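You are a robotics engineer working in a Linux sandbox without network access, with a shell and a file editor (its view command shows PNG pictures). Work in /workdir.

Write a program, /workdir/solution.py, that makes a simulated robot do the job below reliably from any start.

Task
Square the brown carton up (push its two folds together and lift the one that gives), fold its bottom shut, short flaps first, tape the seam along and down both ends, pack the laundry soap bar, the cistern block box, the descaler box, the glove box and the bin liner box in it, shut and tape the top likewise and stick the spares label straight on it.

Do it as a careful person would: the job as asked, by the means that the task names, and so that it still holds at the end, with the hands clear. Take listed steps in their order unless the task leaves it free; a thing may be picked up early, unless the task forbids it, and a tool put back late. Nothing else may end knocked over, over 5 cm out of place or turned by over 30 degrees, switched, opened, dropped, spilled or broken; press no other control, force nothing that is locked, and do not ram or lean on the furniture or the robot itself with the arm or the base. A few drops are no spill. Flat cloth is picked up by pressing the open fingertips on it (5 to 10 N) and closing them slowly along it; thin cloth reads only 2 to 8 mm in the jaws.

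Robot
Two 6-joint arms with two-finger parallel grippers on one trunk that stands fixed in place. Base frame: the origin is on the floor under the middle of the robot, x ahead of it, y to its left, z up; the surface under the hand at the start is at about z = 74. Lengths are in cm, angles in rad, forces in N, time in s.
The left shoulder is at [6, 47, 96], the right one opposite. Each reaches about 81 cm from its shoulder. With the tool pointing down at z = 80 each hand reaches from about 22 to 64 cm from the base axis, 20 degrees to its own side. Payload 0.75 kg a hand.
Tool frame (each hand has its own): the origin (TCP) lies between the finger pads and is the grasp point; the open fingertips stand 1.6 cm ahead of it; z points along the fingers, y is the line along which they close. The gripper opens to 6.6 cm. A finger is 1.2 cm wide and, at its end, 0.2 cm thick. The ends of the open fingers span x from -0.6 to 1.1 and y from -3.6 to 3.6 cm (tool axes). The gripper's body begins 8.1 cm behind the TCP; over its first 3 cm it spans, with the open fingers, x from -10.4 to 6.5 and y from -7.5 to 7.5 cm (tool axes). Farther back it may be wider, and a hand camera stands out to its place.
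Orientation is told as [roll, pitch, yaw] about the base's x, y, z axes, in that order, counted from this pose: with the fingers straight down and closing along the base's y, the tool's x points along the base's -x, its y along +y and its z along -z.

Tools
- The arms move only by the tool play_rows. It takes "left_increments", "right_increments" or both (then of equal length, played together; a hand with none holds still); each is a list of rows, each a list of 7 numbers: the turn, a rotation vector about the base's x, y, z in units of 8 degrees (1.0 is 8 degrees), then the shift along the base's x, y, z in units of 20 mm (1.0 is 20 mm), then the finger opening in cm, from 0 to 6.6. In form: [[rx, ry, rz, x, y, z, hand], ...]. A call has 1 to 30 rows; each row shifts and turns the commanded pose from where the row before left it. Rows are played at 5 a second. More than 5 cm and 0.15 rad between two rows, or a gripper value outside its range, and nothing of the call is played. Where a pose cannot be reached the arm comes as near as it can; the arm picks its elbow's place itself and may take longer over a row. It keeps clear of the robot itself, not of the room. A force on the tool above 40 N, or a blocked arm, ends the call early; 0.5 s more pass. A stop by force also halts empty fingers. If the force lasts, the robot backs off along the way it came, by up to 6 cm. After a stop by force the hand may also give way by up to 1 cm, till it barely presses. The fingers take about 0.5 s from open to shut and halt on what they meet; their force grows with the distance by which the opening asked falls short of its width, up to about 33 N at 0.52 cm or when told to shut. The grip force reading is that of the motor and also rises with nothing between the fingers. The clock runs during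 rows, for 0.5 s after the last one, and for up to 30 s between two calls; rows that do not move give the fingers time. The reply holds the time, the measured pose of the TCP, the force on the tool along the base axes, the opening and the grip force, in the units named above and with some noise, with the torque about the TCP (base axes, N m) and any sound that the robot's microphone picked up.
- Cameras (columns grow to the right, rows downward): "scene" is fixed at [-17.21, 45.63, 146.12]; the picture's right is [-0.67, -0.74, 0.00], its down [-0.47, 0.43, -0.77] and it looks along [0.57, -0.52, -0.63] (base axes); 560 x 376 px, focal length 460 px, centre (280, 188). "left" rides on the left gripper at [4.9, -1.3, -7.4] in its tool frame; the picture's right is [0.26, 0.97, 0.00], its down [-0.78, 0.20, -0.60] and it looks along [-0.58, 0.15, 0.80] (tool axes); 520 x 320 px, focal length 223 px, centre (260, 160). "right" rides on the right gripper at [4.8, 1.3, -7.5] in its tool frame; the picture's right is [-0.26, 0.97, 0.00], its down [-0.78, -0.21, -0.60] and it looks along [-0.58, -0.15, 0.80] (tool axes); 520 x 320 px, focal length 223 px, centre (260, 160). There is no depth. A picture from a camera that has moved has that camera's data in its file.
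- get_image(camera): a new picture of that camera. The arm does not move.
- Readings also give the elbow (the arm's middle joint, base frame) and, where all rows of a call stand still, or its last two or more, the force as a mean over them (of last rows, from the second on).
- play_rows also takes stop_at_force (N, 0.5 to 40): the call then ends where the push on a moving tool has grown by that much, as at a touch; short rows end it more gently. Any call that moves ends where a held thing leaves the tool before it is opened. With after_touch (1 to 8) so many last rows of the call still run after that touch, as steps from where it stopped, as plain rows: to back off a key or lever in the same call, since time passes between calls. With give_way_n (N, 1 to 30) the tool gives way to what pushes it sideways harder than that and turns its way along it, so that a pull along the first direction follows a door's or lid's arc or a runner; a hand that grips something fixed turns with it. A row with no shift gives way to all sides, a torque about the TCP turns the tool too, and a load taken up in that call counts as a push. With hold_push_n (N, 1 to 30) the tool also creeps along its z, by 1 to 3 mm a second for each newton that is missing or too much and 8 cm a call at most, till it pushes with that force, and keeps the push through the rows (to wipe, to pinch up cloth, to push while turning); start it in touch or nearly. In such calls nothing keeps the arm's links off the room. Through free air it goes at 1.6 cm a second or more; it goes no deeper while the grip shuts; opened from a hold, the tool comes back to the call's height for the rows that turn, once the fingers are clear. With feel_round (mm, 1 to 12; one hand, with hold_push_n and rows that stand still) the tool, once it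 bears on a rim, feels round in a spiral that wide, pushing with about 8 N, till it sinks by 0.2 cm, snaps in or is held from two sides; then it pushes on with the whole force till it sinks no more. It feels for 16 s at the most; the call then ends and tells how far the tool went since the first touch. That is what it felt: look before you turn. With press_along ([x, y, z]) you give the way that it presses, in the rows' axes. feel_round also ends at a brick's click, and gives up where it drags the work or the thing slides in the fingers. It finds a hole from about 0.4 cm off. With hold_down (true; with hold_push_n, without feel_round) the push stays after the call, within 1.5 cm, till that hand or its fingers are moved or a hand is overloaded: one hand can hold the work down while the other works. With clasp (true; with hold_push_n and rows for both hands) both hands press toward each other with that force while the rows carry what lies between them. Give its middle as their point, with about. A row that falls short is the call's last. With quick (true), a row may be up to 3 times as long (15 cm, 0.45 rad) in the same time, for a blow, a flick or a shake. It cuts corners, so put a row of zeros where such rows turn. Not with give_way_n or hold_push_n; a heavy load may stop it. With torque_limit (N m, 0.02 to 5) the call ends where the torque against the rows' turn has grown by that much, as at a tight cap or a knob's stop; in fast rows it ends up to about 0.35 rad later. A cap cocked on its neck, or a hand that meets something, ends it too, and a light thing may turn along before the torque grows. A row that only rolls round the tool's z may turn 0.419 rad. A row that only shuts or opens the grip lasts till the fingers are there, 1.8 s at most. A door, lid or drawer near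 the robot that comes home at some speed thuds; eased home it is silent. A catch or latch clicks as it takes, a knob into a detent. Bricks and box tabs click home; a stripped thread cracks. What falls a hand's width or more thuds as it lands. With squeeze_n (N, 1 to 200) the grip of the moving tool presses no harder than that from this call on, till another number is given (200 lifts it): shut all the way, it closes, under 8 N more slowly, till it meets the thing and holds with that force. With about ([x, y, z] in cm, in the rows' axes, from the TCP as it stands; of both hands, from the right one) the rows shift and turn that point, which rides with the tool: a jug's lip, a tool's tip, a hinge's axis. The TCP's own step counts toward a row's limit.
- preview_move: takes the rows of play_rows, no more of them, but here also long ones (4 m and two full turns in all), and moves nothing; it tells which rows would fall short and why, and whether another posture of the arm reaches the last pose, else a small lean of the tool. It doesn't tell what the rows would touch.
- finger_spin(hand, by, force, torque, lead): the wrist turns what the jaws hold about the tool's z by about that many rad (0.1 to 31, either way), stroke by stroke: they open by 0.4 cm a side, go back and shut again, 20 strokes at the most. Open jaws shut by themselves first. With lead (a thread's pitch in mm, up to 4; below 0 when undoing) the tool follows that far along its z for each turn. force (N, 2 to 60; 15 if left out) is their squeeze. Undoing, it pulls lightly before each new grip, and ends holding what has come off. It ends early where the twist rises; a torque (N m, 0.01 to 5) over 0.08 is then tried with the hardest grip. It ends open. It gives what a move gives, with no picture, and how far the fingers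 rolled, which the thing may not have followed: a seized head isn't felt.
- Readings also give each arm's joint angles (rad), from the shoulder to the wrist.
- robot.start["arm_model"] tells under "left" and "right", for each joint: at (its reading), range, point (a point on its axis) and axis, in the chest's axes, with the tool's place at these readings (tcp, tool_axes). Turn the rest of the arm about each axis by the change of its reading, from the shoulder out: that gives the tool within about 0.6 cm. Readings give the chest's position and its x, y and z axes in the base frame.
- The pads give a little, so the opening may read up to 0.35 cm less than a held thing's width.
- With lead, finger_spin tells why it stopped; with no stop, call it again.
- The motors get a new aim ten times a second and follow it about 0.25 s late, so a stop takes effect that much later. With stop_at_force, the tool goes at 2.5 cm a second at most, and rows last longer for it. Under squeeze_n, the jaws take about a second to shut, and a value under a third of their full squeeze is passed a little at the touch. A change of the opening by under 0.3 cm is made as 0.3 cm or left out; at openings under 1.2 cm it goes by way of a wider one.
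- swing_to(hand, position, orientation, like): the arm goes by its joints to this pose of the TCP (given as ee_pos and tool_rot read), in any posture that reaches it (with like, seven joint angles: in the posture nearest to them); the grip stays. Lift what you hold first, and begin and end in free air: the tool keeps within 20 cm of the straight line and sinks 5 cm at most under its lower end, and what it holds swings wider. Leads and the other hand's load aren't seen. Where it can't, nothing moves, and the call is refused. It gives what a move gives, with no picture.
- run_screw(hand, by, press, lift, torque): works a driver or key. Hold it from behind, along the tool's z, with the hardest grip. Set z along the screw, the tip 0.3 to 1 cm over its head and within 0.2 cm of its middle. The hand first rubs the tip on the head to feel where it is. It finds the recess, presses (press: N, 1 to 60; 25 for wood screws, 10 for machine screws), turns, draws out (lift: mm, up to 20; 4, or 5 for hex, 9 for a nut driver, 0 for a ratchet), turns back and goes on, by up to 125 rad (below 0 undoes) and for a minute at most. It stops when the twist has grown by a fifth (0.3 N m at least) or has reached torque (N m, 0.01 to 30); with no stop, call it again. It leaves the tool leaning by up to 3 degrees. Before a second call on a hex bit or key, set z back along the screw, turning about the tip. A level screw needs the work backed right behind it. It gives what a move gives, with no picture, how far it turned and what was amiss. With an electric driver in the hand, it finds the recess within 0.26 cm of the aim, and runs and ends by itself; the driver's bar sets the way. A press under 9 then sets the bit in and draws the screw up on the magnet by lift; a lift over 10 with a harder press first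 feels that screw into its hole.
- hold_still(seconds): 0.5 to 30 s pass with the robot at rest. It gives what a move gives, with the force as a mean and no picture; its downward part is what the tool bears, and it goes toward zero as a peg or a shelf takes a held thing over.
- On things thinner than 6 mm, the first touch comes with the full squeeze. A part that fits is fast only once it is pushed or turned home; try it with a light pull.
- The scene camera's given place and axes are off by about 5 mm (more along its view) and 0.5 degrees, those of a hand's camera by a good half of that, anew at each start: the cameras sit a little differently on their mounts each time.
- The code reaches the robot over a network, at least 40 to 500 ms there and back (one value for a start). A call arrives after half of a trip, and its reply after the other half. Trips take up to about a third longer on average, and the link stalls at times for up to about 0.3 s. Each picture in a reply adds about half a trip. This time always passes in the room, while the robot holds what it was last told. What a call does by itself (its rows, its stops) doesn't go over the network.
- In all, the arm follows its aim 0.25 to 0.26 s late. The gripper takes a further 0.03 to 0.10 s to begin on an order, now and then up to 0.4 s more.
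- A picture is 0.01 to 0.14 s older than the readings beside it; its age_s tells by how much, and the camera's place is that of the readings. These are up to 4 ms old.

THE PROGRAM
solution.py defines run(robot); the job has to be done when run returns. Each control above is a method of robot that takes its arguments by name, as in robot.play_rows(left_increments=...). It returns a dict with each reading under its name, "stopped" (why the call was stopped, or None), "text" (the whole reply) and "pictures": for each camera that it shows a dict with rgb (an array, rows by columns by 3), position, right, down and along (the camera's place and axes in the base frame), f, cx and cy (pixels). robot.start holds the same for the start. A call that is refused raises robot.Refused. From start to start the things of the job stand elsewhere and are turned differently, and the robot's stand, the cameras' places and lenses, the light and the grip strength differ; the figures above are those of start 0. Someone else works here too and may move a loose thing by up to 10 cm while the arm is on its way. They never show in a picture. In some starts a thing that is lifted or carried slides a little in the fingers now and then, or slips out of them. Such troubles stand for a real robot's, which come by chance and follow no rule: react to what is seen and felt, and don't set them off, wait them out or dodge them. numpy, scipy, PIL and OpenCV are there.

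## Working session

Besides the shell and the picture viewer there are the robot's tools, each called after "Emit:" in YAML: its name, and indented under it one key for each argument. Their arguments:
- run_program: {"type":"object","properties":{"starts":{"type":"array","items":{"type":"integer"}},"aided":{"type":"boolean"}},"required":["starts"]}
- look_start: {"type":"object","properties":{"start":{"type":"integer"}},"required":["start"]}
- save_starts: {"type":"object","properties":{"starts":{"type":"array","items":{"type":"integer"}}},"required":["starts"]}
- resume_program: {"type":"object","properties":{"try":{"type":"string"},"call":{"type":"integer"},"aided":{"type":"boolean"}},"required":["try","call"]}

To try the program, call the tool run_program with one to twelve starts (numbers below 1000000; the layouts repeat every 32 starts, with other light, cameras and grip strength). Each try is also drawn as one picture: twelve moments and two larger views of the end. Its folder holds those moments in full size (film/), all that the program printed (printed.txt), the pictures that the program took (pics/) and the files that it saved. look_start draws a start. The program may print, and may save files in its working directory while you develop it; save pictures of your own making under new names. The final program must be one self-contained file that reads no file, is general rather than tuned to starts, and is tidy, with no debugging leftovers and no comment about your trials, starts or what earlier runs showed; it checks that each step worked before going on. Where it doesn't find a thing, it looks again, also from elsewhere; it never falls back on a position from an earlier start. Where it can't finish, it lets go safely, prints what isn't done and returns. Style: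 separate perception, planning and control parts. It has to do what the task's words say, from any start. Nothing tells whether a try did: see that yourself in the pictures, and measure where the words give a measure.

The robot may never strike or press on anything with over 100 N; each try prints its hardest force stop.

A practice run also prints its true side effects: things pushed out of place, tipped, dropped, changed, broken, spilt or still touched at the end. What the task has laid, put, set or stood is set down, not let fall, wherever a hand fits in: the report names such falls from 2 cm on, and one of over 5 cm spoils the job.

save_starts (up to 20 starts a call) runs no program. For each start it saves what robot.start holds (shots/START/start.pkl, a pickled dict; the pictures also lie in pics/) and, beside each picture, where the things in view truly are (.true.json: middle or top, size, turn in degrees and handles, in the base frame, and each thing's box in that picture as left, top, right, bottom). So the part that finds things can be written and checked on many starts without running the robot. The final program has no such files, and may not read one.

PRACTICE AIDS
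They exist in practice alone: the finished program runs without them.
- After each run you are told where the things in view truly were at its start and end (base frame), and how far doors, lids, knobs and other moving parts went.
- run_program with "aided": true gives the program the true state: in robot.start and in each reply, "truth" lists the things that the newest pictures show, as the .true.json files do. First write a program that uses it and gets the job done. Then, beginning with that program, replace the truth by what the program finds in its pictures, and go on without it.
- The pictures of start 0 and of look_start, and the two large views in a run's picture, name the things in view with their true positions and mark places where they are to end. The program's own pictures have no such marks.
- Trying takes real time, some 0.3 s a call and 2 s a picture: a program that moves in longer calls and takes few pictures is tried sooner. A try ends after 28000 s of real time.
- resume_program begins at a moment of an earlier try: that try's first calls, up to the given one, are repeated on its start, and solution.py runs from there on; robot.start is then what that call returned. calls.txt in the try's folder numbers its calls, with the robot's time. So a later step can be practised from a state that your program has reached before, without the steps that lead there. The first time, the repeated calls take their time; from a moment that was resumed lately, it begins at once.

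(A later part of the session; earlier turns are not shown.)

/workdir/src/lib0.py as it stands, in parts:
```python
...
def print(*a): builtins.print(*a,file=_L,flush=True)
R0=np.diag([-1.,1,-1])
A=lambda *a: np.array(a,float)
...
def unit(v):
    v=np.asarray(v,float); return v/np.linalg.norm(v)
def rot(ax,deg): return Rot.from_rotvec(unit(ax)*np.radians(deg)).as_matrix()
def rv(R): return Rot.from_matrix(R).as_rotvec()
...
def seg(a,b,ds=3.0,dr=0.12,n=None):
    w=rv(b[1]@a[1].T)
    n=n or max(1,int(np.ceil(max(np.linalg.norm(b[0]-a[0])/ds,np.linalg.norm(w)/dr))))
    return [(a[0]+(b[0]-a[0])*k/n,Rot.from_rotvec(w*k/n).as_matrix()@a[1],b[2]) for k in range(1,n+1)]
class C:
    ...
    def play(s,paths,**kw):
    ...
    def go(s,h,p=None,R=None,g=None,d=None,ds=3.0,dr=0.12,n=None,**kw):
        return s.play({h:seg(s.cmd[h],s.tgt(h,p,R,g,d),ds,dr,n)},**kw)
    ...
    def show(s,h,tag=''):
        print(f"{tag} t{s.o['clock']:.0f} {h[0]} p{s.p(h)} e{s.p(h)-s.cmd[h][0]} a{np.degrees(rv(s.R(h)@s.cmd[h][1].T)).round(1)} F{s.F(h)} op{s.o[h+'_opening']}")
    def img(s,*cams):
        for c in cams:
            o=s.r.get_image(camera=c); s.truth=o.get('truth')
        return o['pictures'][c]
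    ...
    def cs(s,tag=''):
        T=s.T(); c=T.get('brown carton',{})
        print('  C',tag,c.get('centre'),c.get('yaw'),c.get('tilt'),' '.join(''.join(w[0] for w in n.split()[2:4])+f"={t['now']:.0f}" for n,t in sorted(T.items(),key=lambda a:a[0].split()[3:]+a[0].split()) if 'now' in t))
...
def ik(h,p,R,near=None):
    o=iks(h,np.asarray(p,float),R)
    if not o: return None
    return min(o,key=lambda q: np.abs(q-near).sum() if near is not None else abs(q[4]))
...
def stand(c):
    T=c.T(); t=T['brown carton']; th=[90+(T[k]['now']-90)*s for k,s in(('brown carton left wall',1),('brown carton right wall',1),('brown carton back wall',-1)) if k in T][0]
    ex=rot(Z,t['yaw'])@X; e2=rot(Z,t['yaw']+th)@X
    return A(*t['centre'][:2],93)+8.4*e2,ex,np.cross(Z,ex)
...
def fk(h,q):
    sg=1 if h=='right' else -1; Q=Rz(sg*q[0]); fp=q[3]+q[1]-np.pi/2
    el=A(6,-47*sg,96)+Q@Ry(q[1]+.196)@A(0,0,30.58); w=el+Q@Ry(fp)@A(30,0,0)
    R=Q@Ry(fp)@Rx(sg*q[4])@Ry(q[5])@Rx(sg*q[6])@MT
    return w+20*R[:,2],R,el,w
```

View /workdir/v/a.png

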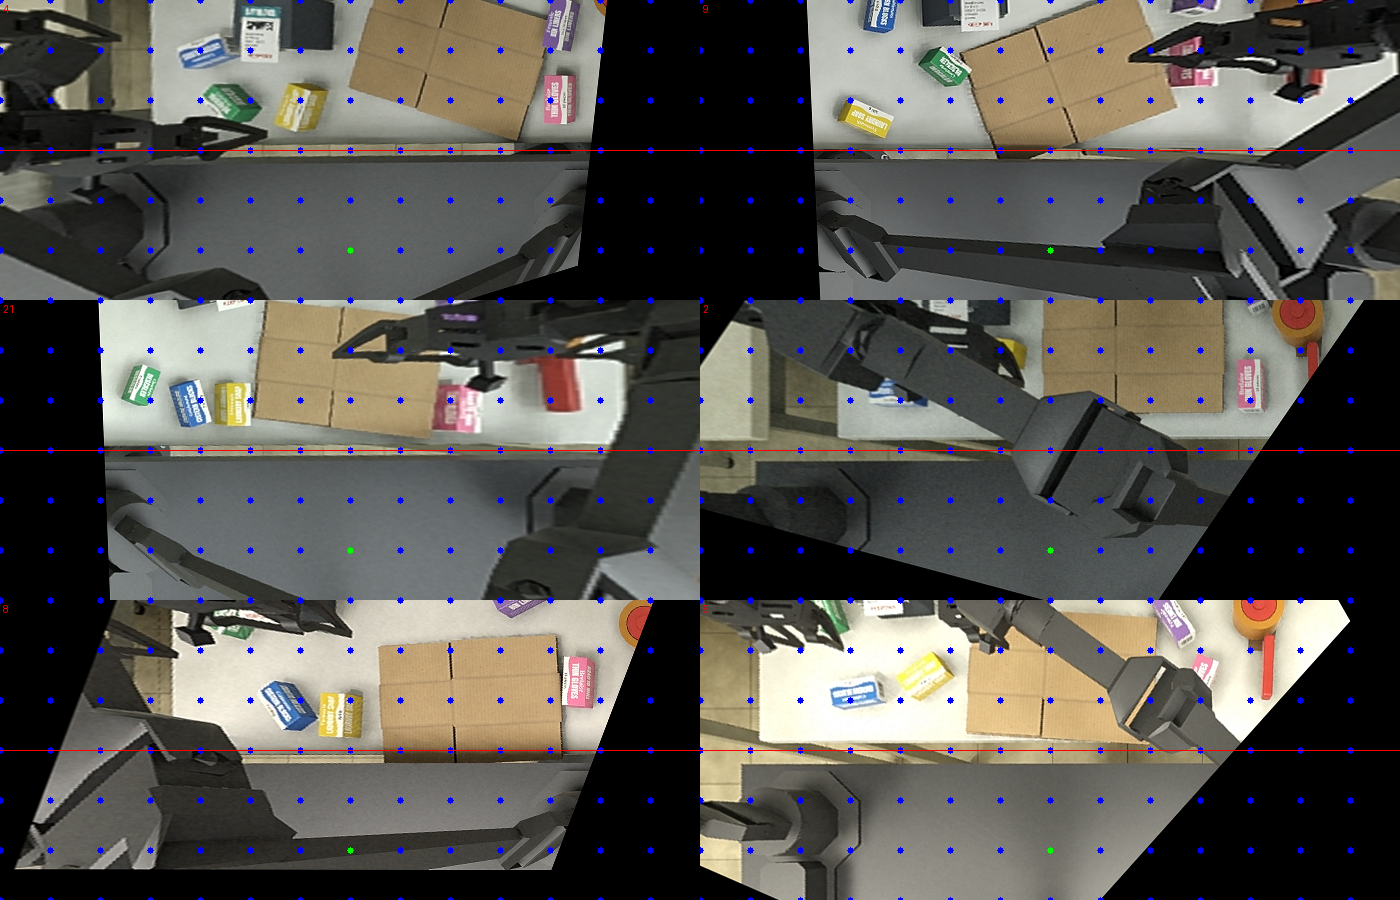

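```bash
cd /workdir && cat >> src/lib0.py <<'E'
SIDE={'left':Y,'right':-Y}
def cosd(a): return np.cos(np.radians(a))
def sind(a): return np.sin(np.radians(a))
def flap_pose(h,H,n,r,a,lam,g,beta=14,c0=-2,dz=0):
    m=np.cross(Z,n); m=m*np.sign(m@SIDE[h]); d=lambda a: Z*cosd(a)-n*sind(a); f=n*cosd(lam)+Z*sind(lam)
    z=-(d(lam)*cosd(beta)+m*sind(beta)); x=unit(m-z*(m@z)); R=np.array([x,np.cross(z,x),z]).T
    return (H+r*d(a)+c0*m-1.6*z-f*g/2+dz*Z,R,g)
def keys(fn,K,n):
    out=[]
    for a,b,k in zip(K,K[1:],n): out+=[fn(*(A(*a)+(A(*b)-A(*a))*i/k)) for i in range(1,k+1)]
    return out
def chk(c,h,path):
    q=c.q(h)
    for i,(p,R,g) in enumerate(path):
        n=ik(h,p,R,q)
        if n is None or np.abs(n-q).max()>1: print('  ! path',h,i,p,q,n); return False
        q=n
    return True
def jgo(c,h,p,R,g=None,like=None):
    q0=ik(h,*c.cmd[h][:2],c.q(h)); q0=c.q(h) if q0 is None else q0; q1=ik(h,p,R,q0 if like is None else like); g=c.cmd[h][2] if g is None else g
    if q1 is None: print('  ! no ik',h,p); raise SystemExit
    n=2
    while True:
        P=[(*fk(h,q0+(q1-q0)*(1-np.cos(np.pi*i/n))/2)[:2],g) for i in range(n+1)]
        if all(np.linalg.norm(a[0]-b[0])<4 and np.linalg.norm(rv(a[1]@b[1].T))<.14 for a,b in zip(P,P[1:])): break
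        n+=1
    return c.play({h:P[1:]})
E
dev/b <<'E'
def run(robot):
    c=C(robot); c.img('scene'); c.cs(); O,ex,ey=stand(c); print(O,ex); h='right'
    c.show('left'); c.show('right')
    jgo(c,'left',A(30,35,105),R0)
    H=O+12.2*ex; n=ex
    def P(H,yaw,r,g):
        W=rot(Z,yaw+180); p,R,g=flap_pose(h,0*H,-X,r,0,0,0); return (H+W@p,W@R,g)
    y0=np.degrees(np.arctan2(ex[1],ex[0]))
    p,R,_=P(H,y0,12,0); c.go(h,p=A(*c.p(h)[:2],108)); jgo(c,h,p,R,4)
    c.go(h,d=-8*Z,ds=1.5); c.show(h); c.go(h,g=0,n=3); c.show(h); c.cs(); c.img('scene',h)
    c.go(h,d=4*Z,ds=1); c.cs()
    H1=A(23,-4,93); p,R,_=P(H1,-180,8,0); c.go(h,p=p,R=R,ds=1.5,dr=.08); c.cs(); c.img('scene')
    c.go(h,d=-4.3*Z,ds=1); c.show(h); c.cs()
    F=lambda r,a,lam,g,dz: flap_pose(h,H1,-X,r,a,lam,g,dz=dz)
    K=[(4.5,0,0,0,-.8),(4.5,25,25,0,-.8),(4.5,50,50,0,-.8),(4.8,58,45,6.6,-.8),(5,70,15,6.6,-.8),(5,90,0,6.6,-1),(5,115,0,6.6,-1),(5,140,0,6.6,-1)]
    for a,b in zip(K,K[1:]):
        path=keys(F,[a,b],[6]); chk(c,h,path); c.play({h:path}); c.show(h,b); c.cs(); c.img('scene')
    c.play({h:keys(F,[K[-1],(5,90,0,6.6,0)],[4])}); c.go(h,d=12*Z); c.img('scene'); c.cs()
E
```

```text
(no output)
```

Emit:
resume_program:
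  try: "018_start10"
  call: 35
  aided: true

```text
start 10: the program ran to its end; ended at 89 s after 30 calls; force stops 0; side effects: none; picture: runs/026_start10/film.png
truly, at the start (base frame, cm): brown carton middle [38.3, -12.6, 74.2], turned -81.0 degrees; laundry soap bar middle [36.8, 33.6, 75.7], turned 66.0 degrees; brown carton inside top [33.6, -13.3, 82.8], turned -81.0 degrees; cistern block box middle [28.8, 13.2, 75.5], turned -10.0 degrees; descaler box middle [25.2, 26.7, 75.8], turned -92.0 degrees; glove box middle [28.2, -46.0, 75.9], turned 1.0 degrees; bin liner box middle [47.2, -48.7, 76.0], turned 1.0 degrees; spares label middle [44.1, 13.5, 81.5], turned -108.0 degrees; brown carton back bottom flap middle [31.3, -30.8, 75.2], turned to 0.0 degrees (shut 90.0, open 0.0); brown carton back wall middle [40.9, -29.3, 75.2], turned to 178.0 degrees (shut 90.0, open 0.0); brown carton front bottom flap middle [28.7, -14.0, 74.2], turned to 0.0 degrees (shut 90.0, open 0.0); brown carton left bottom flap middle [28.6, -10.5, 74.9], turned to 0.0 degrees (shut 90.0, open 0.0); brown carton left wall middle [37.7, -9.1, 74.9], turned to 2.0 degrees (shut 90.0, open 0.0); brown carton back top flap middle [50.4, -27.9, 75.2], turned to 0.0 degrees (shut 90.0, open 0.0); brown carton front top flap middle [47.8, -11.1, 74.2], turned to 0.0 degrees (shut 90.0, open 0.0); brown carton left top flap middle [46.9, -7.7, 74.9], turned to 0.0 degrees (shut 90.0, open 0.0)
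truly, at the end (base frame, cm): brown carton middle [27.6, 4.8, 87.9], turned -145.0 degrees; brown carton inside top [32.6, -2.3, 92.6], turned -145.0 degrees; cistern block box middle [28.5, 13.6, 75.5], turned -7.0 degrees; descaler box middle [25.2, 26.7, 75.8], turned -92.0 degrees; glove box middle [28.2, -46.0, 75.9], turned 1.0 degrees; bin liner box middle [47.2, -48.8, 76.0], turned 2.0 degrees; spares label middle [45.0, 14.2, 81.5], turned -118.0 degrees; brown carton front bottom flap middle [27.6, 4.8, 97.5], turned to -0.2 degrees (shut 90.0, open 0.0); brown carton back bottom flap middle [37.0, -9.9, 97.5], turned to -1.4 degrees (shut 90.0, open 0.0); brown carton right bottom flap middle [25.5, -7.4, 94.8], turned to 62.2 degrees (shut 90.0, open 0.0); brown carton left bottom flap middle [42.3, 4.5, 97.1], turned to -1.2 degrees (shut 90.0, open 0.0); brown carton back wall middle [36.9, -9.9, 87.9], turned to 92.6 degrees (shut 90.0, open 0.0); brown carton right wall middle [22.2, -9.5, 87.9], turned to 87.4 degrees (shut 90.0, open 0.0); brown carton left wall middle [42.3, 4.4, 87.9], turned to 87.4 degrees (shut 90.0, open 0.0); brown carton front top flap middle [27.6, 4.8, 78.3], turned to 0.9 degrees (shut 90.0, open 0.0); brown carton back top flap middle [36.9, -9.8, 78.3], turned to 0.6 degrees (shut 90.0, open 0.0)
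truly, parts that move: brown carton back bottom flap turns from 90 (shut) to 0 (open) degrees: 0 at the start, -8.4 to 0.1 on the way, -1.4 at the end; brown carton back wall turns from 90 (shut) to 0 (open) degrees: 178 at the start, 92.3 to 178 on the way, 92.6 at the end; brown carton front bottom flap turns from 90 (shut) to 0 (open) degrees: 0 at the start, -0.2 to 0 on the way, -0.2 at the end; brown carton left bottom flap turns from 90 (shut) to 0 (open) degrees: 0 at the start, -1.4 to 0 on the way, -1.2 at the end; brown carton left wall turns from 90 (shut) to 0 (open) degrees: 2 at the start, 2 to 87.7 on the way, 87.4 at the end; brown carton back top flap turns from 90 (shut) to 0 (open) degrees: 0 at the start, 0 to 1.1 on the way, 0.6 at the end; brown carton front top flap turns from 90 (shut) to 0 (open) degrees: 0 at the start, -1.6 to 1.3 on the way, 0.9 at the end; brown carton left top flap turns from 90 (shut) to 0 (open) degrees: 0 at the start, 0 to 0 on the way, -0 at the end
```

```bash
cd /workdir && dev/l; dev/v 4 0.75
```

```text
/workdir/runs/026_start10 65 89.0 s get_image
  C  [28.8, -5.4, 87.9] -105.0 90 bb=0 fb=-0 lb=-1 rb=1 lt=-0 bw=100 lw=80 rw=80
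[36.41 -8.95 93.  ] [-0.26 -0.97  0.  ]
 t46 l p[ 36.28   7.16 108.88] e[0. 0. 0.] a[0. 0. 0.] F[-2.2  0.4 -4.3] op6.0
 t46 r p[ 42.44 -26.7  108.29] e[0. 0. 0.] a[0. 0. 0.] F[ 1.   0.1 -4.5] op6.08
 t64 r p[ 31.58 -20.52  99.95] e[-0.12 -0.2   1.4 ] a[-1.1  0.6  1.7] F[0.9 1.  2.8] op3.99
 t66 r p[ 31.6  -20.51  99.91] e[-0.1  -0.19  1.36] a[-1.1  0.5  1.9] F[-1.1  0.1  4.8] op0.23
  C  [25.8, -6.3, 87.9] -93.0 90 bb=0 fb=-0 lb=-1 rb=-2 bt=1 rt=-0 bw=102 rw=78
  C  [25.3, -7.4, 89.6] -92.0 92 bb=0 fb=-0 lb=-1 rb=-6 bt=1 rt=-0 bw=102 rw=78
  C  [28.8, 7.7, 89.5] -151.0 85 bb=0 fb=-0 lb=-1 rb=4 bt=1 rt=3 bw=111 rw=69
 t73 r p[ 19.6   -1.89 100.68] e[-3.4   0.5   2.43] a[0.6 2.4 5.8] F[-10.8  -6.3  17.2] op0.38
  C  [28.0, 8.3, 88.0] -153.0 83 bb=-2 fb=-0 lb=-1 rb=14 bt=1 ft=-2 rt=2 bw=108 lw=72 rw=72
(4.5, 25, 25, 0, -0.8) t75 r p[22.42 -2.05 98.99] e[-3.14  0.34  1.3 ] a[0.2 2.2 6.1] F[-13.9 -12.8   3.6] op0.3
  C  [28.0, 8.2, 88.1] -153.0 85 bb=-8 fb=-0 lb=-1 rb=35 bt=1 ft=-2 rt=2 bw=104 lw=76 rw=76
(4.5, 50, 50, 0, -0.8) t77 r p[24.96 -1.89 97.49] e[-2.68  0.5   1.4 ] a[2.  1.5 6.1] F[-15.1 -12.1   3.6] op0.27
  C  [28.2, 7.8, 88.4] -152.0 88 bb=-8 fb=-0 lb=-1 rb=52 bt=1 ft=-1 rt=2 bw=99 lw=81 rw=81
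(4.8, 58, 45, 6.6, -0.8) t79 r p[28.5  -1.94 95.1 ] e[-2.    0.45  1.59] a[1.1 2.5 4.1] F[-12.6  -8.3   5.2] op6.61
  C  [28.2, 7.1, 88.8] -151.0 92 bb=-7 fb=-0 lb=-1 rb=58 bt=1 ft=-0 rt=3 bw=97 lw=83 rw=83
(5, 70, 15, 6.6, -0.8) t81 r p[30.76 -2.44 94.79] e[-0.53 -0.05  0.23] a[-0.8  2.6  2.4] F[5.6 9.1 4.1] op6.61
  C  [27.9, 5.2, 87.9] -146.0 90 bb=-2 fb=-0 lb=-1 rb=76 bt=1 ft=-0 rt=1 bw=93 lw=87 rw=87
(5, 90, 0, 6.6, -1) t82 r p[30.95 -2.47 93.91] e[-0.35 -0.08  0.36] a[-0.9  2.3  2. ] F[4.5 8.1 3.8] op6.61
  C  [27.9, 4.9, 87.9] -145.0 90 bb=-2 fb=-0 lb=-1 rb=92 ft=-0 bw=92 lw=88 rw=88
(5, 115, 0, 6.6, -1) t84 r p[30.79 -2.63 92.43] e[-0.04 -0.24  0.99] a[-0.8  1.7  1.6] F[2.1 3.3 5. ] op6.61
  C  [28.0, 4.8, 87.9] -145.0 90 bb=-2 fb=-0 lb=-1 rb=104 ft=-0 bw=92 lw=88 rw=88
(5, 140, 0, 6.6, -1) t86 r p[29.88 -2.96 90.42] e[ 0.37 -0.57  0.7 ] a[-1.1  1.5  1.5] F[5.7 5.5 3.2] op6.57
  C  [27.8, 5.0, 87.9] -145.0 90 bb=-2 fb=-0 rb=121 ft=1 rt=1 bw=92 lw=88 rw=88
  C  [27.6, 4.8, 87.9] -145.0 90 bb=-1 fb=-0 lb=-1 rb=62 bt=1 ft=1 bw=93 lw=87 rw=87
/workdir/runs/026_start10 13
```

View /workdir/v/a.png

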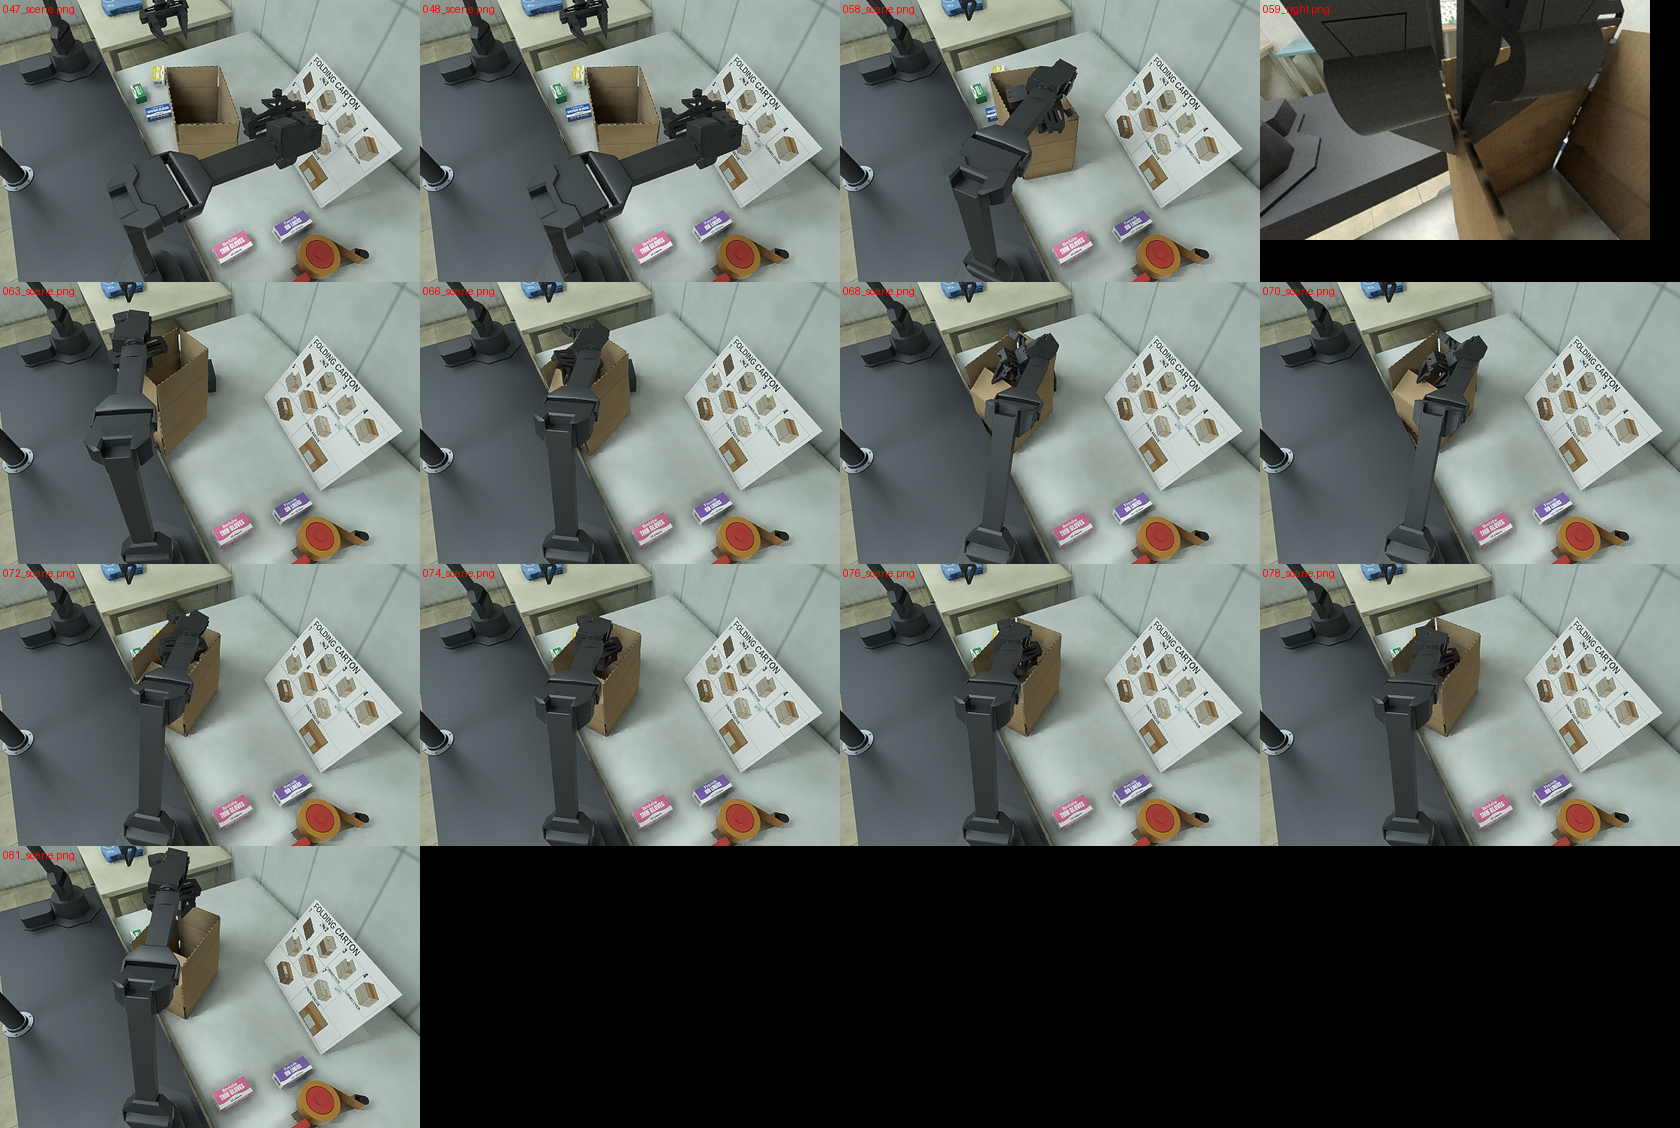

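```bash
cd /workdir && cat >> src/lib0.py <<'E'
def arrive(c,h,p,R,g,v,k=.4):
    """come to p along -v, correcting the error measured on the way; returns the bias"""
    c.go(h,p=p+k*v,R=R,g=g,ds=1.5); b=c.cmd[h][0]-c.p(h); c.go(h,p=p+b,ds=1); return b
def stand(c):
    T=c.T(); w=lambda n: T.get('brown carton'+n)
    th=[90+(w(k)['now']-90)*s for k,s in((' left wall',1),(' right wall',1),(' back wall',-1)) if w(k)][0]
    t=w(''); ex=rot(Z,t['yaw'])@X; sg=1 if w(' inside')['top'][2]>88 else -1; e2=rot(Z,t['yaw']+sg*th)@X
    return A(*t['centre'][:2],93)+8.7*e2,ex,e2
def short(c,h,H,n,lam0=0,pics=False):
    p,R,_=flap_pose(h,H,n,4.5,0,lam0,4); jgo(c,h,p-7*R[:,2],R,4+lam0/8); b=arrive(c,h,p,R,4+lam0/8,-7*R[:,2]); print('bias',b)
    F=lambda r,a,lam,g: flap_pose(h,H+b,n,r,a,lam,g)
    K=[(4.5,0,lam0,4),(4.5,lam0,lam0,0),(4.5,50,50,0),(4.8,58,45,6.6),(5,70,15,6.6),(5,90,0,6.6),(5,115,0,6.6),(5,140,0,6.6)]
    for a,b in zip(K,K[1:]):
        path=keys(F,[a,b],[8]); chk(c,h,path); c.play({h:path}); print(b,c.p(h)-c.cmd[h][0],c.F(h)); c.cs()
        if pics: c.img('scene')
    c.play({h:keys(F,[K[-1],(5,60,0,6.6)],[4])}); c.go(h,d=9*Z+4*SIDE[h]*0-2*X); c.img('scene'); c.cs()
E
dev/b <<'E'
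def run(robot):
    c=C(robot); c.img('scene'); O,ex,ey=stand(c); h='right'
    jgo(c,'left',A(30,35,105),R0)
    y0=np.degrees(np.arctan2(ex[1],ex[0])); off=rot(Z,-y0)@(-8.7*ey)
    def P(x,y,yaw,z,g):
        W=rot(Z,yaw); return (A(x,y,z)+W@off,W@R0,g)
    p,R,_=P(*O[:2],y0,99.5,4); c.go(h,p=A(*c.p(h)[:2],108)); jgo(c,h,p+7*Z,R,4)
    b=arrive(c,h,p,R,4,7*Z); c.go(h,g=0,n=3); c.cs()
    path=keys(P,[(*O[:2],y0,99,0),(*O[:2],y0,109,0),(36,-6,0,109,0),(36,-6,0,103,0)],[6,18,4]); chk(c,h,path); c.play({h:path}); c.cs(); c.img('scene')
    p,R,_=P(36,-6,0,99.3,0); c.go(h,p=p+c.cmd[h][0]-c.p(h),ds=1); c.show(h); c.go(h,g=3,n=2); c.go(h,d=8*Z); c.img('scene'); c.cs()
    O,ex,ey=stand(c); print(O,ex,ey)
    short(c,h,O-12.2*ex,np.cross(Z,ey))
    O,ex,ey=stand(c); print(O,ex,ey)
    short(c,h,O+12.2*ex,-np.cross(Z,ey),20)
E
```

```text
(no output)
```

Emit:
resume_program:
  try: "018_start10"
  call: 35
  aided: true

```text
start 10: the program crashed; ended at 75 s after 16 calls; force stops 0; side effects: sp carton left bottom is still touched; picture: runs/027_start10/film.png
truly, at the start (base frame, cm): brown carton middle [38.3, -12.6, 74.2], turned -81.0 degrees; laundry soap bar middle [36.8, 33.6, 75.7], turned 66.0 degrees; brown carton inside top [33.6, -13.3, 82.8], turned -81.0 degrees; cistern block box middle [28.8, 13.2, 75.5], turned -10.0 degrees; descaler box middle [25.2, 26.7, 75.8], turned -92.0 degrees; glove box middle [28.2, -46.0, 75.9], turned 1.0 degrees; bin liner box middle [47.2, -48.7, 76.0], turned 1.0 degrees; spares label middle [44.1, 13.5, 81.5], turned -108.0 degrees; brown carton back bottom flap middle [31.3, -30.8, 75.2], turned to 0.0 degrees (shut 90.0, open 0.0); brown carton back wall middle [40.9, -29.3, 75.2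], turned to 178.0 degrees (shut 90.0, open 0.0); brown carton front bottom flap middle [28.7, -14.0, 74.2], turned to 0.0 degrees (shut 90.0, open 0.0); brown carton left bottom flap middle [28.6, -10.5, 74.9], turned to 0.0 degrees (shut 90.0, open 0.0); brown carton left wall middle [37.7, -9.1, 74.9], turned to 2.0 degrees (shut 90.0, open 0.0); brown carton back top flap middle [50.4, -27.9, 75.2], turned to 0.0 degrees (shut 90.0, open 0.0); brown carton front top flap middle [47.8, -11.1, 74.2], turned to 0.0 degrees (shut 90.0, open 0.0); brown carton left top flap middle [46.9, -7.7, 74.9], turned to 0.0 degrees (shut 90.0, open 0.0)
truly, at the end (base frame, cm): brown carton middle [32.6, -12.2, 87.8], turned 1.0 degrees; brown carton inside top [32.5, -3.5, 92.4], turned 1.0 degrees; cistern block box middle [28.8, 13.2, 75.5], turned -10.0 degrees; descaler box middle [25.2, 26.7, 75.8], turned -92.0 degrees; glove box middle [28.2, -46.0, 75.9], turned 1.0 degrees; bin liner box middle [47.2, -48.8, 76.0], turned 2.0 degrees; spares label middle [44.1, 13.5, 81.5], turned -108.0 degrees; brown carton left bottom flap middle [22.1, -3.8, 97.0], turned to -1.3 degrees (shut 90.0, open 0.0); brown carton front bottom flap middle [32.6, -12.3, 97.4], turned to -1.4 degrees (shut 90.0, open 0.0); brown carton left wall middle [22.1, -3.8, 87.7], turned to 77.4 degrees (shut 90.0, open 0.0); brown carton back bottom flap middle [36.0, 4.9, 97.3], turned to 0.1 degrees (shut 90.0, open 0.0); brown carton back wall middle [36.0, 4.8, 87.7], turned to 102.6 degrees (shut 90.0, open 0.0); brown carton right bottom flap middle [46.4, -3.5, 97.0], turned to 1.3 degrees (shut 90.0, open 0.0); brown carton left top flap middle [22.2, -3.9, 78.5], turned to -0.0 degrees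 (shut 90.0, open 0.0); brown carton right wall middle [46.5, -3.5, 87.7], turned to 77.4 degrees (shut 90.0, open 0.0); brown carton front top flap middle [32.7, -13.1, 78.2], turned to -11.3 degrees (shut 90.0, open 0.0)
truly, parts that move: brown carton back bottom flap turns from 90 (shut) to 0 (open) degrees: 0 at the start, 0 to 0.1 on the way, 0.1 at the end; brown carton back wall turns from 90 (shut) to 0 (open) degrees: 178 at the start, 100 to 178 on the way, 102.6 at the end; brown carton front bottom flap turns from 90 (shut) to 0 (open) degrees: 0 at the start, -3.1 to 1.4 on the way, -1.4 at the end; brown carton left bottom flap turns from 90 (shut) to 0 (open) degrees: 0 at the start, -1.4 to 0 on the way, -1.3 at the end; brown carton left wall turns from 90 (shut) to 0 (open) degrees: 2 at the start, 2 to 80 on the way, 77.4 at the end; brown carton back top flap turns from 90 (shut) to 0 (open) degrees: 0 at the start, 0 to 1.1 on the way, 1.1 at the end; brown carton front top flap turns from 90 (shut) to 0 (open) degrees: 0 at the start, -11.3 to 1.3 on the way, -11.3 at the end; brown carton left top flap turns from 90 (shut) to 0 (open) degrees: 0 at the start, 0 to 0 on the way, -0 at the end
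Traceback (most recent call last):
  File "solution.py", line 225, in run
    short(c,h,O-12.2*ex,np.cross(Z,ey))
    ~~~~~^^^^^^^^^^^^^^^^^^^^^^^^^^^^^^
  File "solution.py", line 211, in short
    path=keys(F,[a,b],[8]); chk(c,h,path); c.play({h:path}); print(b,c.p(h)-c.cmd[h][0],c.F(h)); c.cs()
  File "solution.py", line 180, in keys
    for a,b,k in zip(K,K[1:],n): out+=[fn(*(A(*a)+(A(*b)-A(*a))*i/k)) for i in range(1,k+1)]
                                       ~~^^^^^^^^^^^^^^^^^^^^^^^^^^^^
  File "solution.py", line 208, in <lambda>
    F=lambda r,a,lam,g: flap_pose(h,H+b,n,r,a,lam,g)
                                    ~^~
ValueError: operands could not be broadcast together with shapes (3,) (4,)
```

```bash
cd /workdir && dev/l; dev/v 4 0.7 -4:
```

```text
/workdir/runs/027_start10 51 75.4 s play_rows
  C  [28.2, -5.2, 87.9] -104.0 90 bb=0 fb=1 lb=-1 rb=1 ft=1 bw=101 lw=79 rw=79
  C  [33.0, -14.6, 91.5] 2.0 92 bb=0 fb=-3 lb=-1 rb=1 ft=1 bw=102 lw=78 rw=78
 t66 r p[ 34.46 -14.55 100.08] e[-0.08 -0.04  0.81] a[0.1 0.9 1.6] F[4.6 6.1 4.9] op0.23
  C  [32.7, -14.1, 87.9] 1.0 90 bb=0 fb=-1 lb=-1 rb=1 ft=1 bw=103 lw=77 rw=77
[34.45 -5.58 93.  ] [1.   0.02 0.  ] [0.2  0.98 0.  ]
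bias [-0.02  0.24 -1.3 ]
/workdir/runs/027_start10 4
```

View /workdir/v/a.png

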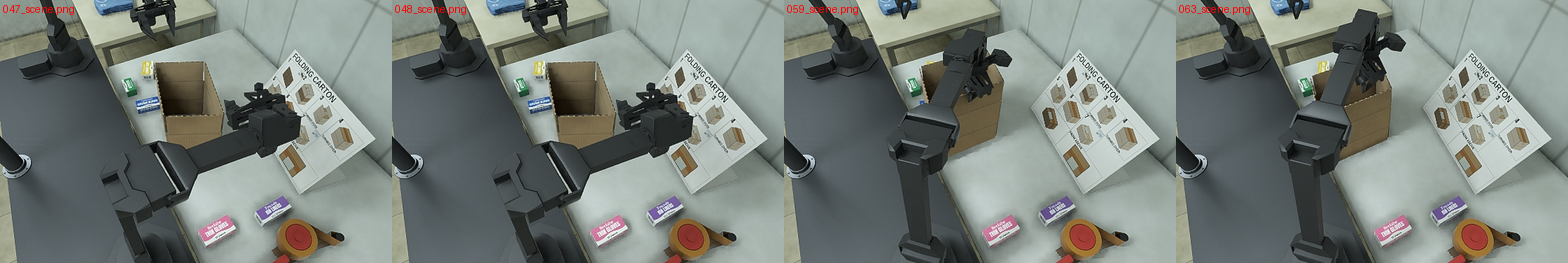

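```bash
cd /workdir && grep -n "" runs/027_start10/calls.txt | tail -8; cat >> src/lib0.py <<'E'
def short(c,h,H,n,lam0=0,pics=False):
    g0=4+lam0/8; p,R,_=flap_pose(h,H,n,4.5,0,lam0,0); jgo(c,h,p+7*Z,R,g0); B=arrive(c,h,p,R,g0,7*Z); print('bias',B)
    F=lambda r,a,lam,g: flap_pose(h,H+B,n,r,a,lam,g)
    K=[(4.5,0,lam0,0),(4.5,lam0,lam0,0),(4.5,50,50,0),(4.8,58,45,6.6),(5,70,15,6.6),(5,90,0,6.6),(5,115,0,6.6),(5,140,0,6.6)]
    for a,b in zip(K,K[1:]):
        path=keys(F,[a,b],[8]); chk(c,h,path); c.play({h:path}); print(b,c.p(h)-c.cmd[h][0],c.F(h)); c.cs()
        if pics: c.img('scene')
    c.play({h:keys(F,[K[-1],(5,60,0,6.6)],[4])}); c.go(h,d=9*Z-2*X); c.img('scene'); c.cs()
E
dev/b <<'E'
def run(robot):
    c=C(robot); h='right'; c.img('scene')
    O,ex,ey=stand(c); print(O,ex,ey)
    short(c,h,O-12.2*ex,np.cross(Z,ey))
    O,ex,ey=stand(c); print(O,ex,ey)
    short(c,h,O+12.2*ex,-np.cross(Z,ey),20)
E
```

```text
44:44 65.1 s get_image
45:45 66.5 s play_rows
46:46 67.6 s play_rows
47:47 68.8 s play_rows
48:48 68.8 s get_image
49:49 72.6 s play_rows
50:50 73.8 s play_rows
51:51 75.4 s play_rows
```

Emit:
resume_program:
  try: "027_start10"
  call: 48
  aided: true

```text
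start 10: the program ran to its end; ended at 116 s after 27 calls; force stops 0; side effects: none; picture: runs/028_start10/film.png
truly, at the start (base frame, cm): brown carton middle [38.3, -12.6, 74.2], turned -81.0 degrees; laundry soap bar middle [36.8, 33.6, 75.7], turned 66.0 degrees; brown carton inside top [33.6, -13.3, 82.8], turned -81.0 degrees; cistern block box middle [28.8, 13.2, 75.5], turned -10.0 degrees; descaler box middle [25.2, 26.7, 75.8], turned -92.0 degrees; glove box middle [28.2, -46.0, 75.9], turned 1.0 degrees; bin liner box middle [47.2, -48.7, 76.0], turned 1.0 degrees; spares label middle [44.1, 13.5, 81.5], turned -108.0 degrees; brown carton back bottom flap middle [31.3, -30.8, 75.2], turned to 0.0 degrees (shut 90.0, open 0.0); brown carton back wall middle [40.9, -29.3, 75.2], turned to 178.0 degrees (shut 90.0, open 0.0); brown carton front bottom flap middle [28.7, -14.0, 74.2], turned to 0.0 degrees (shut 90.0, open 0.0); brown carton left bottom flap middle [28.6, -10.5, 74.9], turned to 0.0 degrees (shut 90.0, open 0.0); brown carton left wall middle [37.7, -9.1, 74.9], turned to 2.0 degrees (shut 90.0, open 0.0); brown carton back top flap middle [50.4, -27.9, 75.2], turned to 0.0 degrees (shut 90.0, open 0.0); brown carton front top flap middle [47.8, -11.1, 74.2], turned to 0.0 degrees (shut 90.0, open 0.0); brown carton left top flap middle [46.9, -7.7, 74.9], turned to 0.0 degrees (shut 90.0, open 0.0)
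truly, at the end (base frame, cm): brown carton middle [32.2, -15.4, 87.9], turned -6.0 degrees; laundry soap bar middle [36.8, 33.6, 75.7], turned 66.0 degrees; brown carton inside top [33.1, -6.8, 92.6], turned -6.0 degrees; cistern block box middle [28.8, 13.2, 75.5], turned -10.0 degrees; descaler box middle [25.2, 26.7, 75.8], turned -92.0 degrees; glove box middle [28.2, -46.0, 75.9], turned 1.0 degrees; bin liner box middle [47.2, -48.8, 76.0], turned 2.0 degrees; spares label middle [44.1, 13.5, 81.5], turned -108.0 degrees; brown carton right bottom flap middle [45.7, -8.1, 96.9], turned to 17.3 degrees (shut 90.0, open 0.0); brown carton back bottom flap middle [37.5, 1.3, 97.5], turned to -1.5 degrees (shut 90.0, open 0.0); brown carton front bottom flap middle [32.2, -15.5, 97.5], turned to -1.4 degrees (shut 90.0, open 0.0); brown carton right wall middle [46.9, -8.5, 87.9], turned to 78.1 degrees (shut 90.0, open 0.0); brown carton back wall middle [37.5, 1.1, 87.9], turned to 101.9 degrees (shut 90.0, open 0.0); brown carton left bottom flap middle [23.9, -6.2, 96.9], turned to 17.2 degrees (shut 90.0, open 0.0); brown carton left wall middle [22.7, -5.8, 87.9], turned to 78.1 degrees (shut 90.0, open 0.0); brown carton right top flap middle [46.9, -8.5, 78.7], turned to -0.1 degrees (shut 90.0, open 0.0)
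truly, parts that move: brown carton back bottom flap turns from 90 (shut) to 0 (open) degrees: 0 at the start, -7.5 to 0.1 on the way, -1.5 at the end; brown carton back wall turns from 90 (shut) to 0 (open) degrees: 178 at the start, 99.5 to 178 on the way, 101.9 at the end; brown carton front bottom flap turns from 90 (shut) to 0 (open) degrees: 0 at the start, -8.6 to 1.4 on the way, -1.4 at the end; brown carton left bottom flap turns from 90 (shut) to 0 (open) degrees: 0 at the start, -1.4 to 44 on the way, 17.2 at the end; brown carton left wall turns from 90 (shut) to 0 (open) degrees: 2 at the start, 2 to 80.5 on the way, 78.1 at the end; brown carton back top flap turns from 90 (shut) to 0 (open) degrees: 0 at the start, 0 to 1.1 on the way, 1 at the end; brown carton front top flap turns from 90 (shut) to 0 (open) degrees: 0 at the start, -4 to 1.3 on the way, 0.1 at the end; brown carton left top flap turns from 90 (shut) to 0 (open) degrees: 0 at the start, 0 to 0.1 on the way, 0.1 at the end
```

```bash
cd /workdir && dev/l
```

```text
/workdir/runs/028_start10 75 115.8 s get_image
[34.45 -5.58 93.  ] [1.   0.02 0.  ] [0.2  0.98 0.  ]
bias [ 0.07 -0.    0.46]
(4.5, 0, 0, 0) [-0.05 -0.15 -0.23] [3.5 6.1 2.8]
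  C  [32.2, -14.0, 87.9] 1.0 90 bb=0 fb=-1 lb=3 rb=1 ft=1 lt=-0 bw=103 lw=77
(4.5, 50, 50, 0) [-0.29 -0.15  0.17] [-5.5 -4.4  1.7]
  C  [32.3, -13.9, 88.3] -2.0 88 bb=0 fb=-8 lb=44 rb=1 lt=-0 bw=101 lw=79 rw=79
(4.8, 58, 45, 6.6) [-0.75  0.03  0.59] [-7.4 -4.3  4.7]
  C  [34.6, -14.7, 87.9] -1.0 90 bb=0 fb=-4 lb=32 rb=1 lt=0 bw=100 lw=80 rw=80
(5, 70, 15, 6.6) [-0.24 -0.   -0.65] [7.  8.5 1.3]
  C  [36.6, -15.0, 87.9] -1.0 90 bb=0 fb=-2 lb=22 rb=1 ft=1 lt=0 bw=100 lw=80
(5, 90, 0, 6.6) [0.02 0.02 0.13] [6.  6.9 8.1]
  C  [37.1, -15.1, 87.9] -1.0 90 bb=0 fb=-2 lb=17 rb=1 ft=1 lt=0 bw=102 lw=78
(5, 115, 0, 6.6) [-0.03  0.35  2.25] [ 2.3  3.9 27.2]
  C  [36.5, -14.9, 88.4] -1.0 91 bb=0 fb=-3 lb=21 rb=1 ft=0 lt=0 bw=104 lw=76
(5, 140, 0, 6.6) [-1.3   1.6   3.22] [-1.5  6.1 33.3]
  C  [33.7, -14.0, 90.1] -4.0 93 bb=0 fb=-9 lb=37 rb=1 ft=-4 lt=0 bw=105 lw=75
  C  [36.8, -16.5, 87.9] -8.0 90 bb=0 fb=-1 lb=17 rb=1 ft=1 lt=0 bw=102 lw=78 rw=78
[39.76 -8.32 93.  ] [ 0.99 -0.14  0.  ] [0.34 0.94 0.  ]
bias [ 0.   -0.04  1.68]
(4.5, 20, 20, 0) [ 0.36 -0.32 -1.44] [12.7 10.   2.3]
  C  [36.7, -16.7, 88.0] -8.0 90 bb=-1 fb=-1 lb=17 rb=13 bt=0 rt=-0 bw=102 lw=78 rw=78
(4.5, 50, 50, 0) [ 0.16 -0.1  -0.54] [4.6 5.8 1.9]
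  C  [36.4, -16.8, 88.0] -9.0 90 bb=-8 fb=-2 lb=17 rb=41 bt=0 rt=-0 bw=102 lw=78 rw=78
(4.8, 58, 45, 6.6) [ 0.51 -0.54 -0.52] [2.9 2.6 0.7]
  C  [33.9, -16.1, 87.9] -8.0 90 bb=-2 fb=-2 lb=17 rb=24 bt=0 ft=1 rt=-0 bw=100 rw=80
(5, 70, 15, 6.6) [-0.23 -0.36 -0.15] [-7.8 -7.2 -1.9]
  C  [33.1, -15.8, 87.9] -7.0 90 bb=-2 fb=-2 lb=17 rb=17 bt=0 rt=-0 bw=101 lw=79 rw=79
(5, 90, 0, 6.6) [-0.05 -0.37  0.03] [-6.8 -8.1 -1.4]
  C  [32.6, -15.6, 87.9] -6.0 90 bb=-2 fb=-2 lb=17 rb=17 bt=0 rt=-0 bw=102 lw=78 rw=78
(5, 115, 0, 6.6) [-0.13 -0.12  0.36] [2.  2.5 5.9]
  C  [32.5, -15.5, 87.9] -6.0 90 bb=-2 fb=-2 lb=17 rb=17 bt=0 ft=0 rt=-0 bw=102 rw=78
(5, 140, 0, 6.6) [ 0.24 -0.17  1.86] [-2.7 -3.4 15.3]
  C  [33.8, -15.9, 88.9] -6.0 89 bb=-2 fb=-1 lb=17 rb=19 bt=1 ft=0 rt=-0 bw=102 rw=78
  C  [32.2, -15.4, 87.9] -6.0 90 bb=-2 fb=-1 lb=17 rb=17 rt=-0 bw=102 lw=78 rw=78
```

```bash
cd /workdir && dev/b <<'E'
def run(robot):
    c=C(robot); rng=np.random.default_rng(1); D=[]
    for blk in range(8):
        base={}
        for h in SIDE:
            while True:
                p=A(rng.uniform(25,48),0,rng.uniform(92,104))+SIDE[h]*rng.uniform(13,35)
                R=rot(X,-SIDE[h][1]*rng.uniform(0,50))@rot(Z,-SIDE[h][1]*rng.uniform(0,70))@R0
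                if ik(h,p+A(3,0,3)-3*SIDE[h],R) is not None and ik(h,p,R)[5]>.6: break
            base[h]=(p,R,3)
        c.play({h:seg(c.cmd[h],base[h]) for h in SIDE})
        for k in range(10):
            T={h:(base[h][0]+rng.uniform(-2.5,2.5,3),Rot.from_rotvec(rng.uniform(-.08,.08,3)).as_matrix()@base[h][1],3) for h in SIDE}
            P={h:seg(c.cmd[h],T[h],n=6) for h in SIDE}; q0={h:c.q(h) for h in SIDE}
            c.play(P)
            for h in SIDE: D.append((h,q0[h],[ik(h,p,R,c.q(h)) for p,R,g in P[h]],c.q(h),c.p(h)-T[h][0],fk(h,c.q(h))[0]-c.p(h),c.F(h),c.o[h+'_moment']))
    pickle.dump(D,open('arm.pkl','wb'))
E
```

```text
(no output)
```

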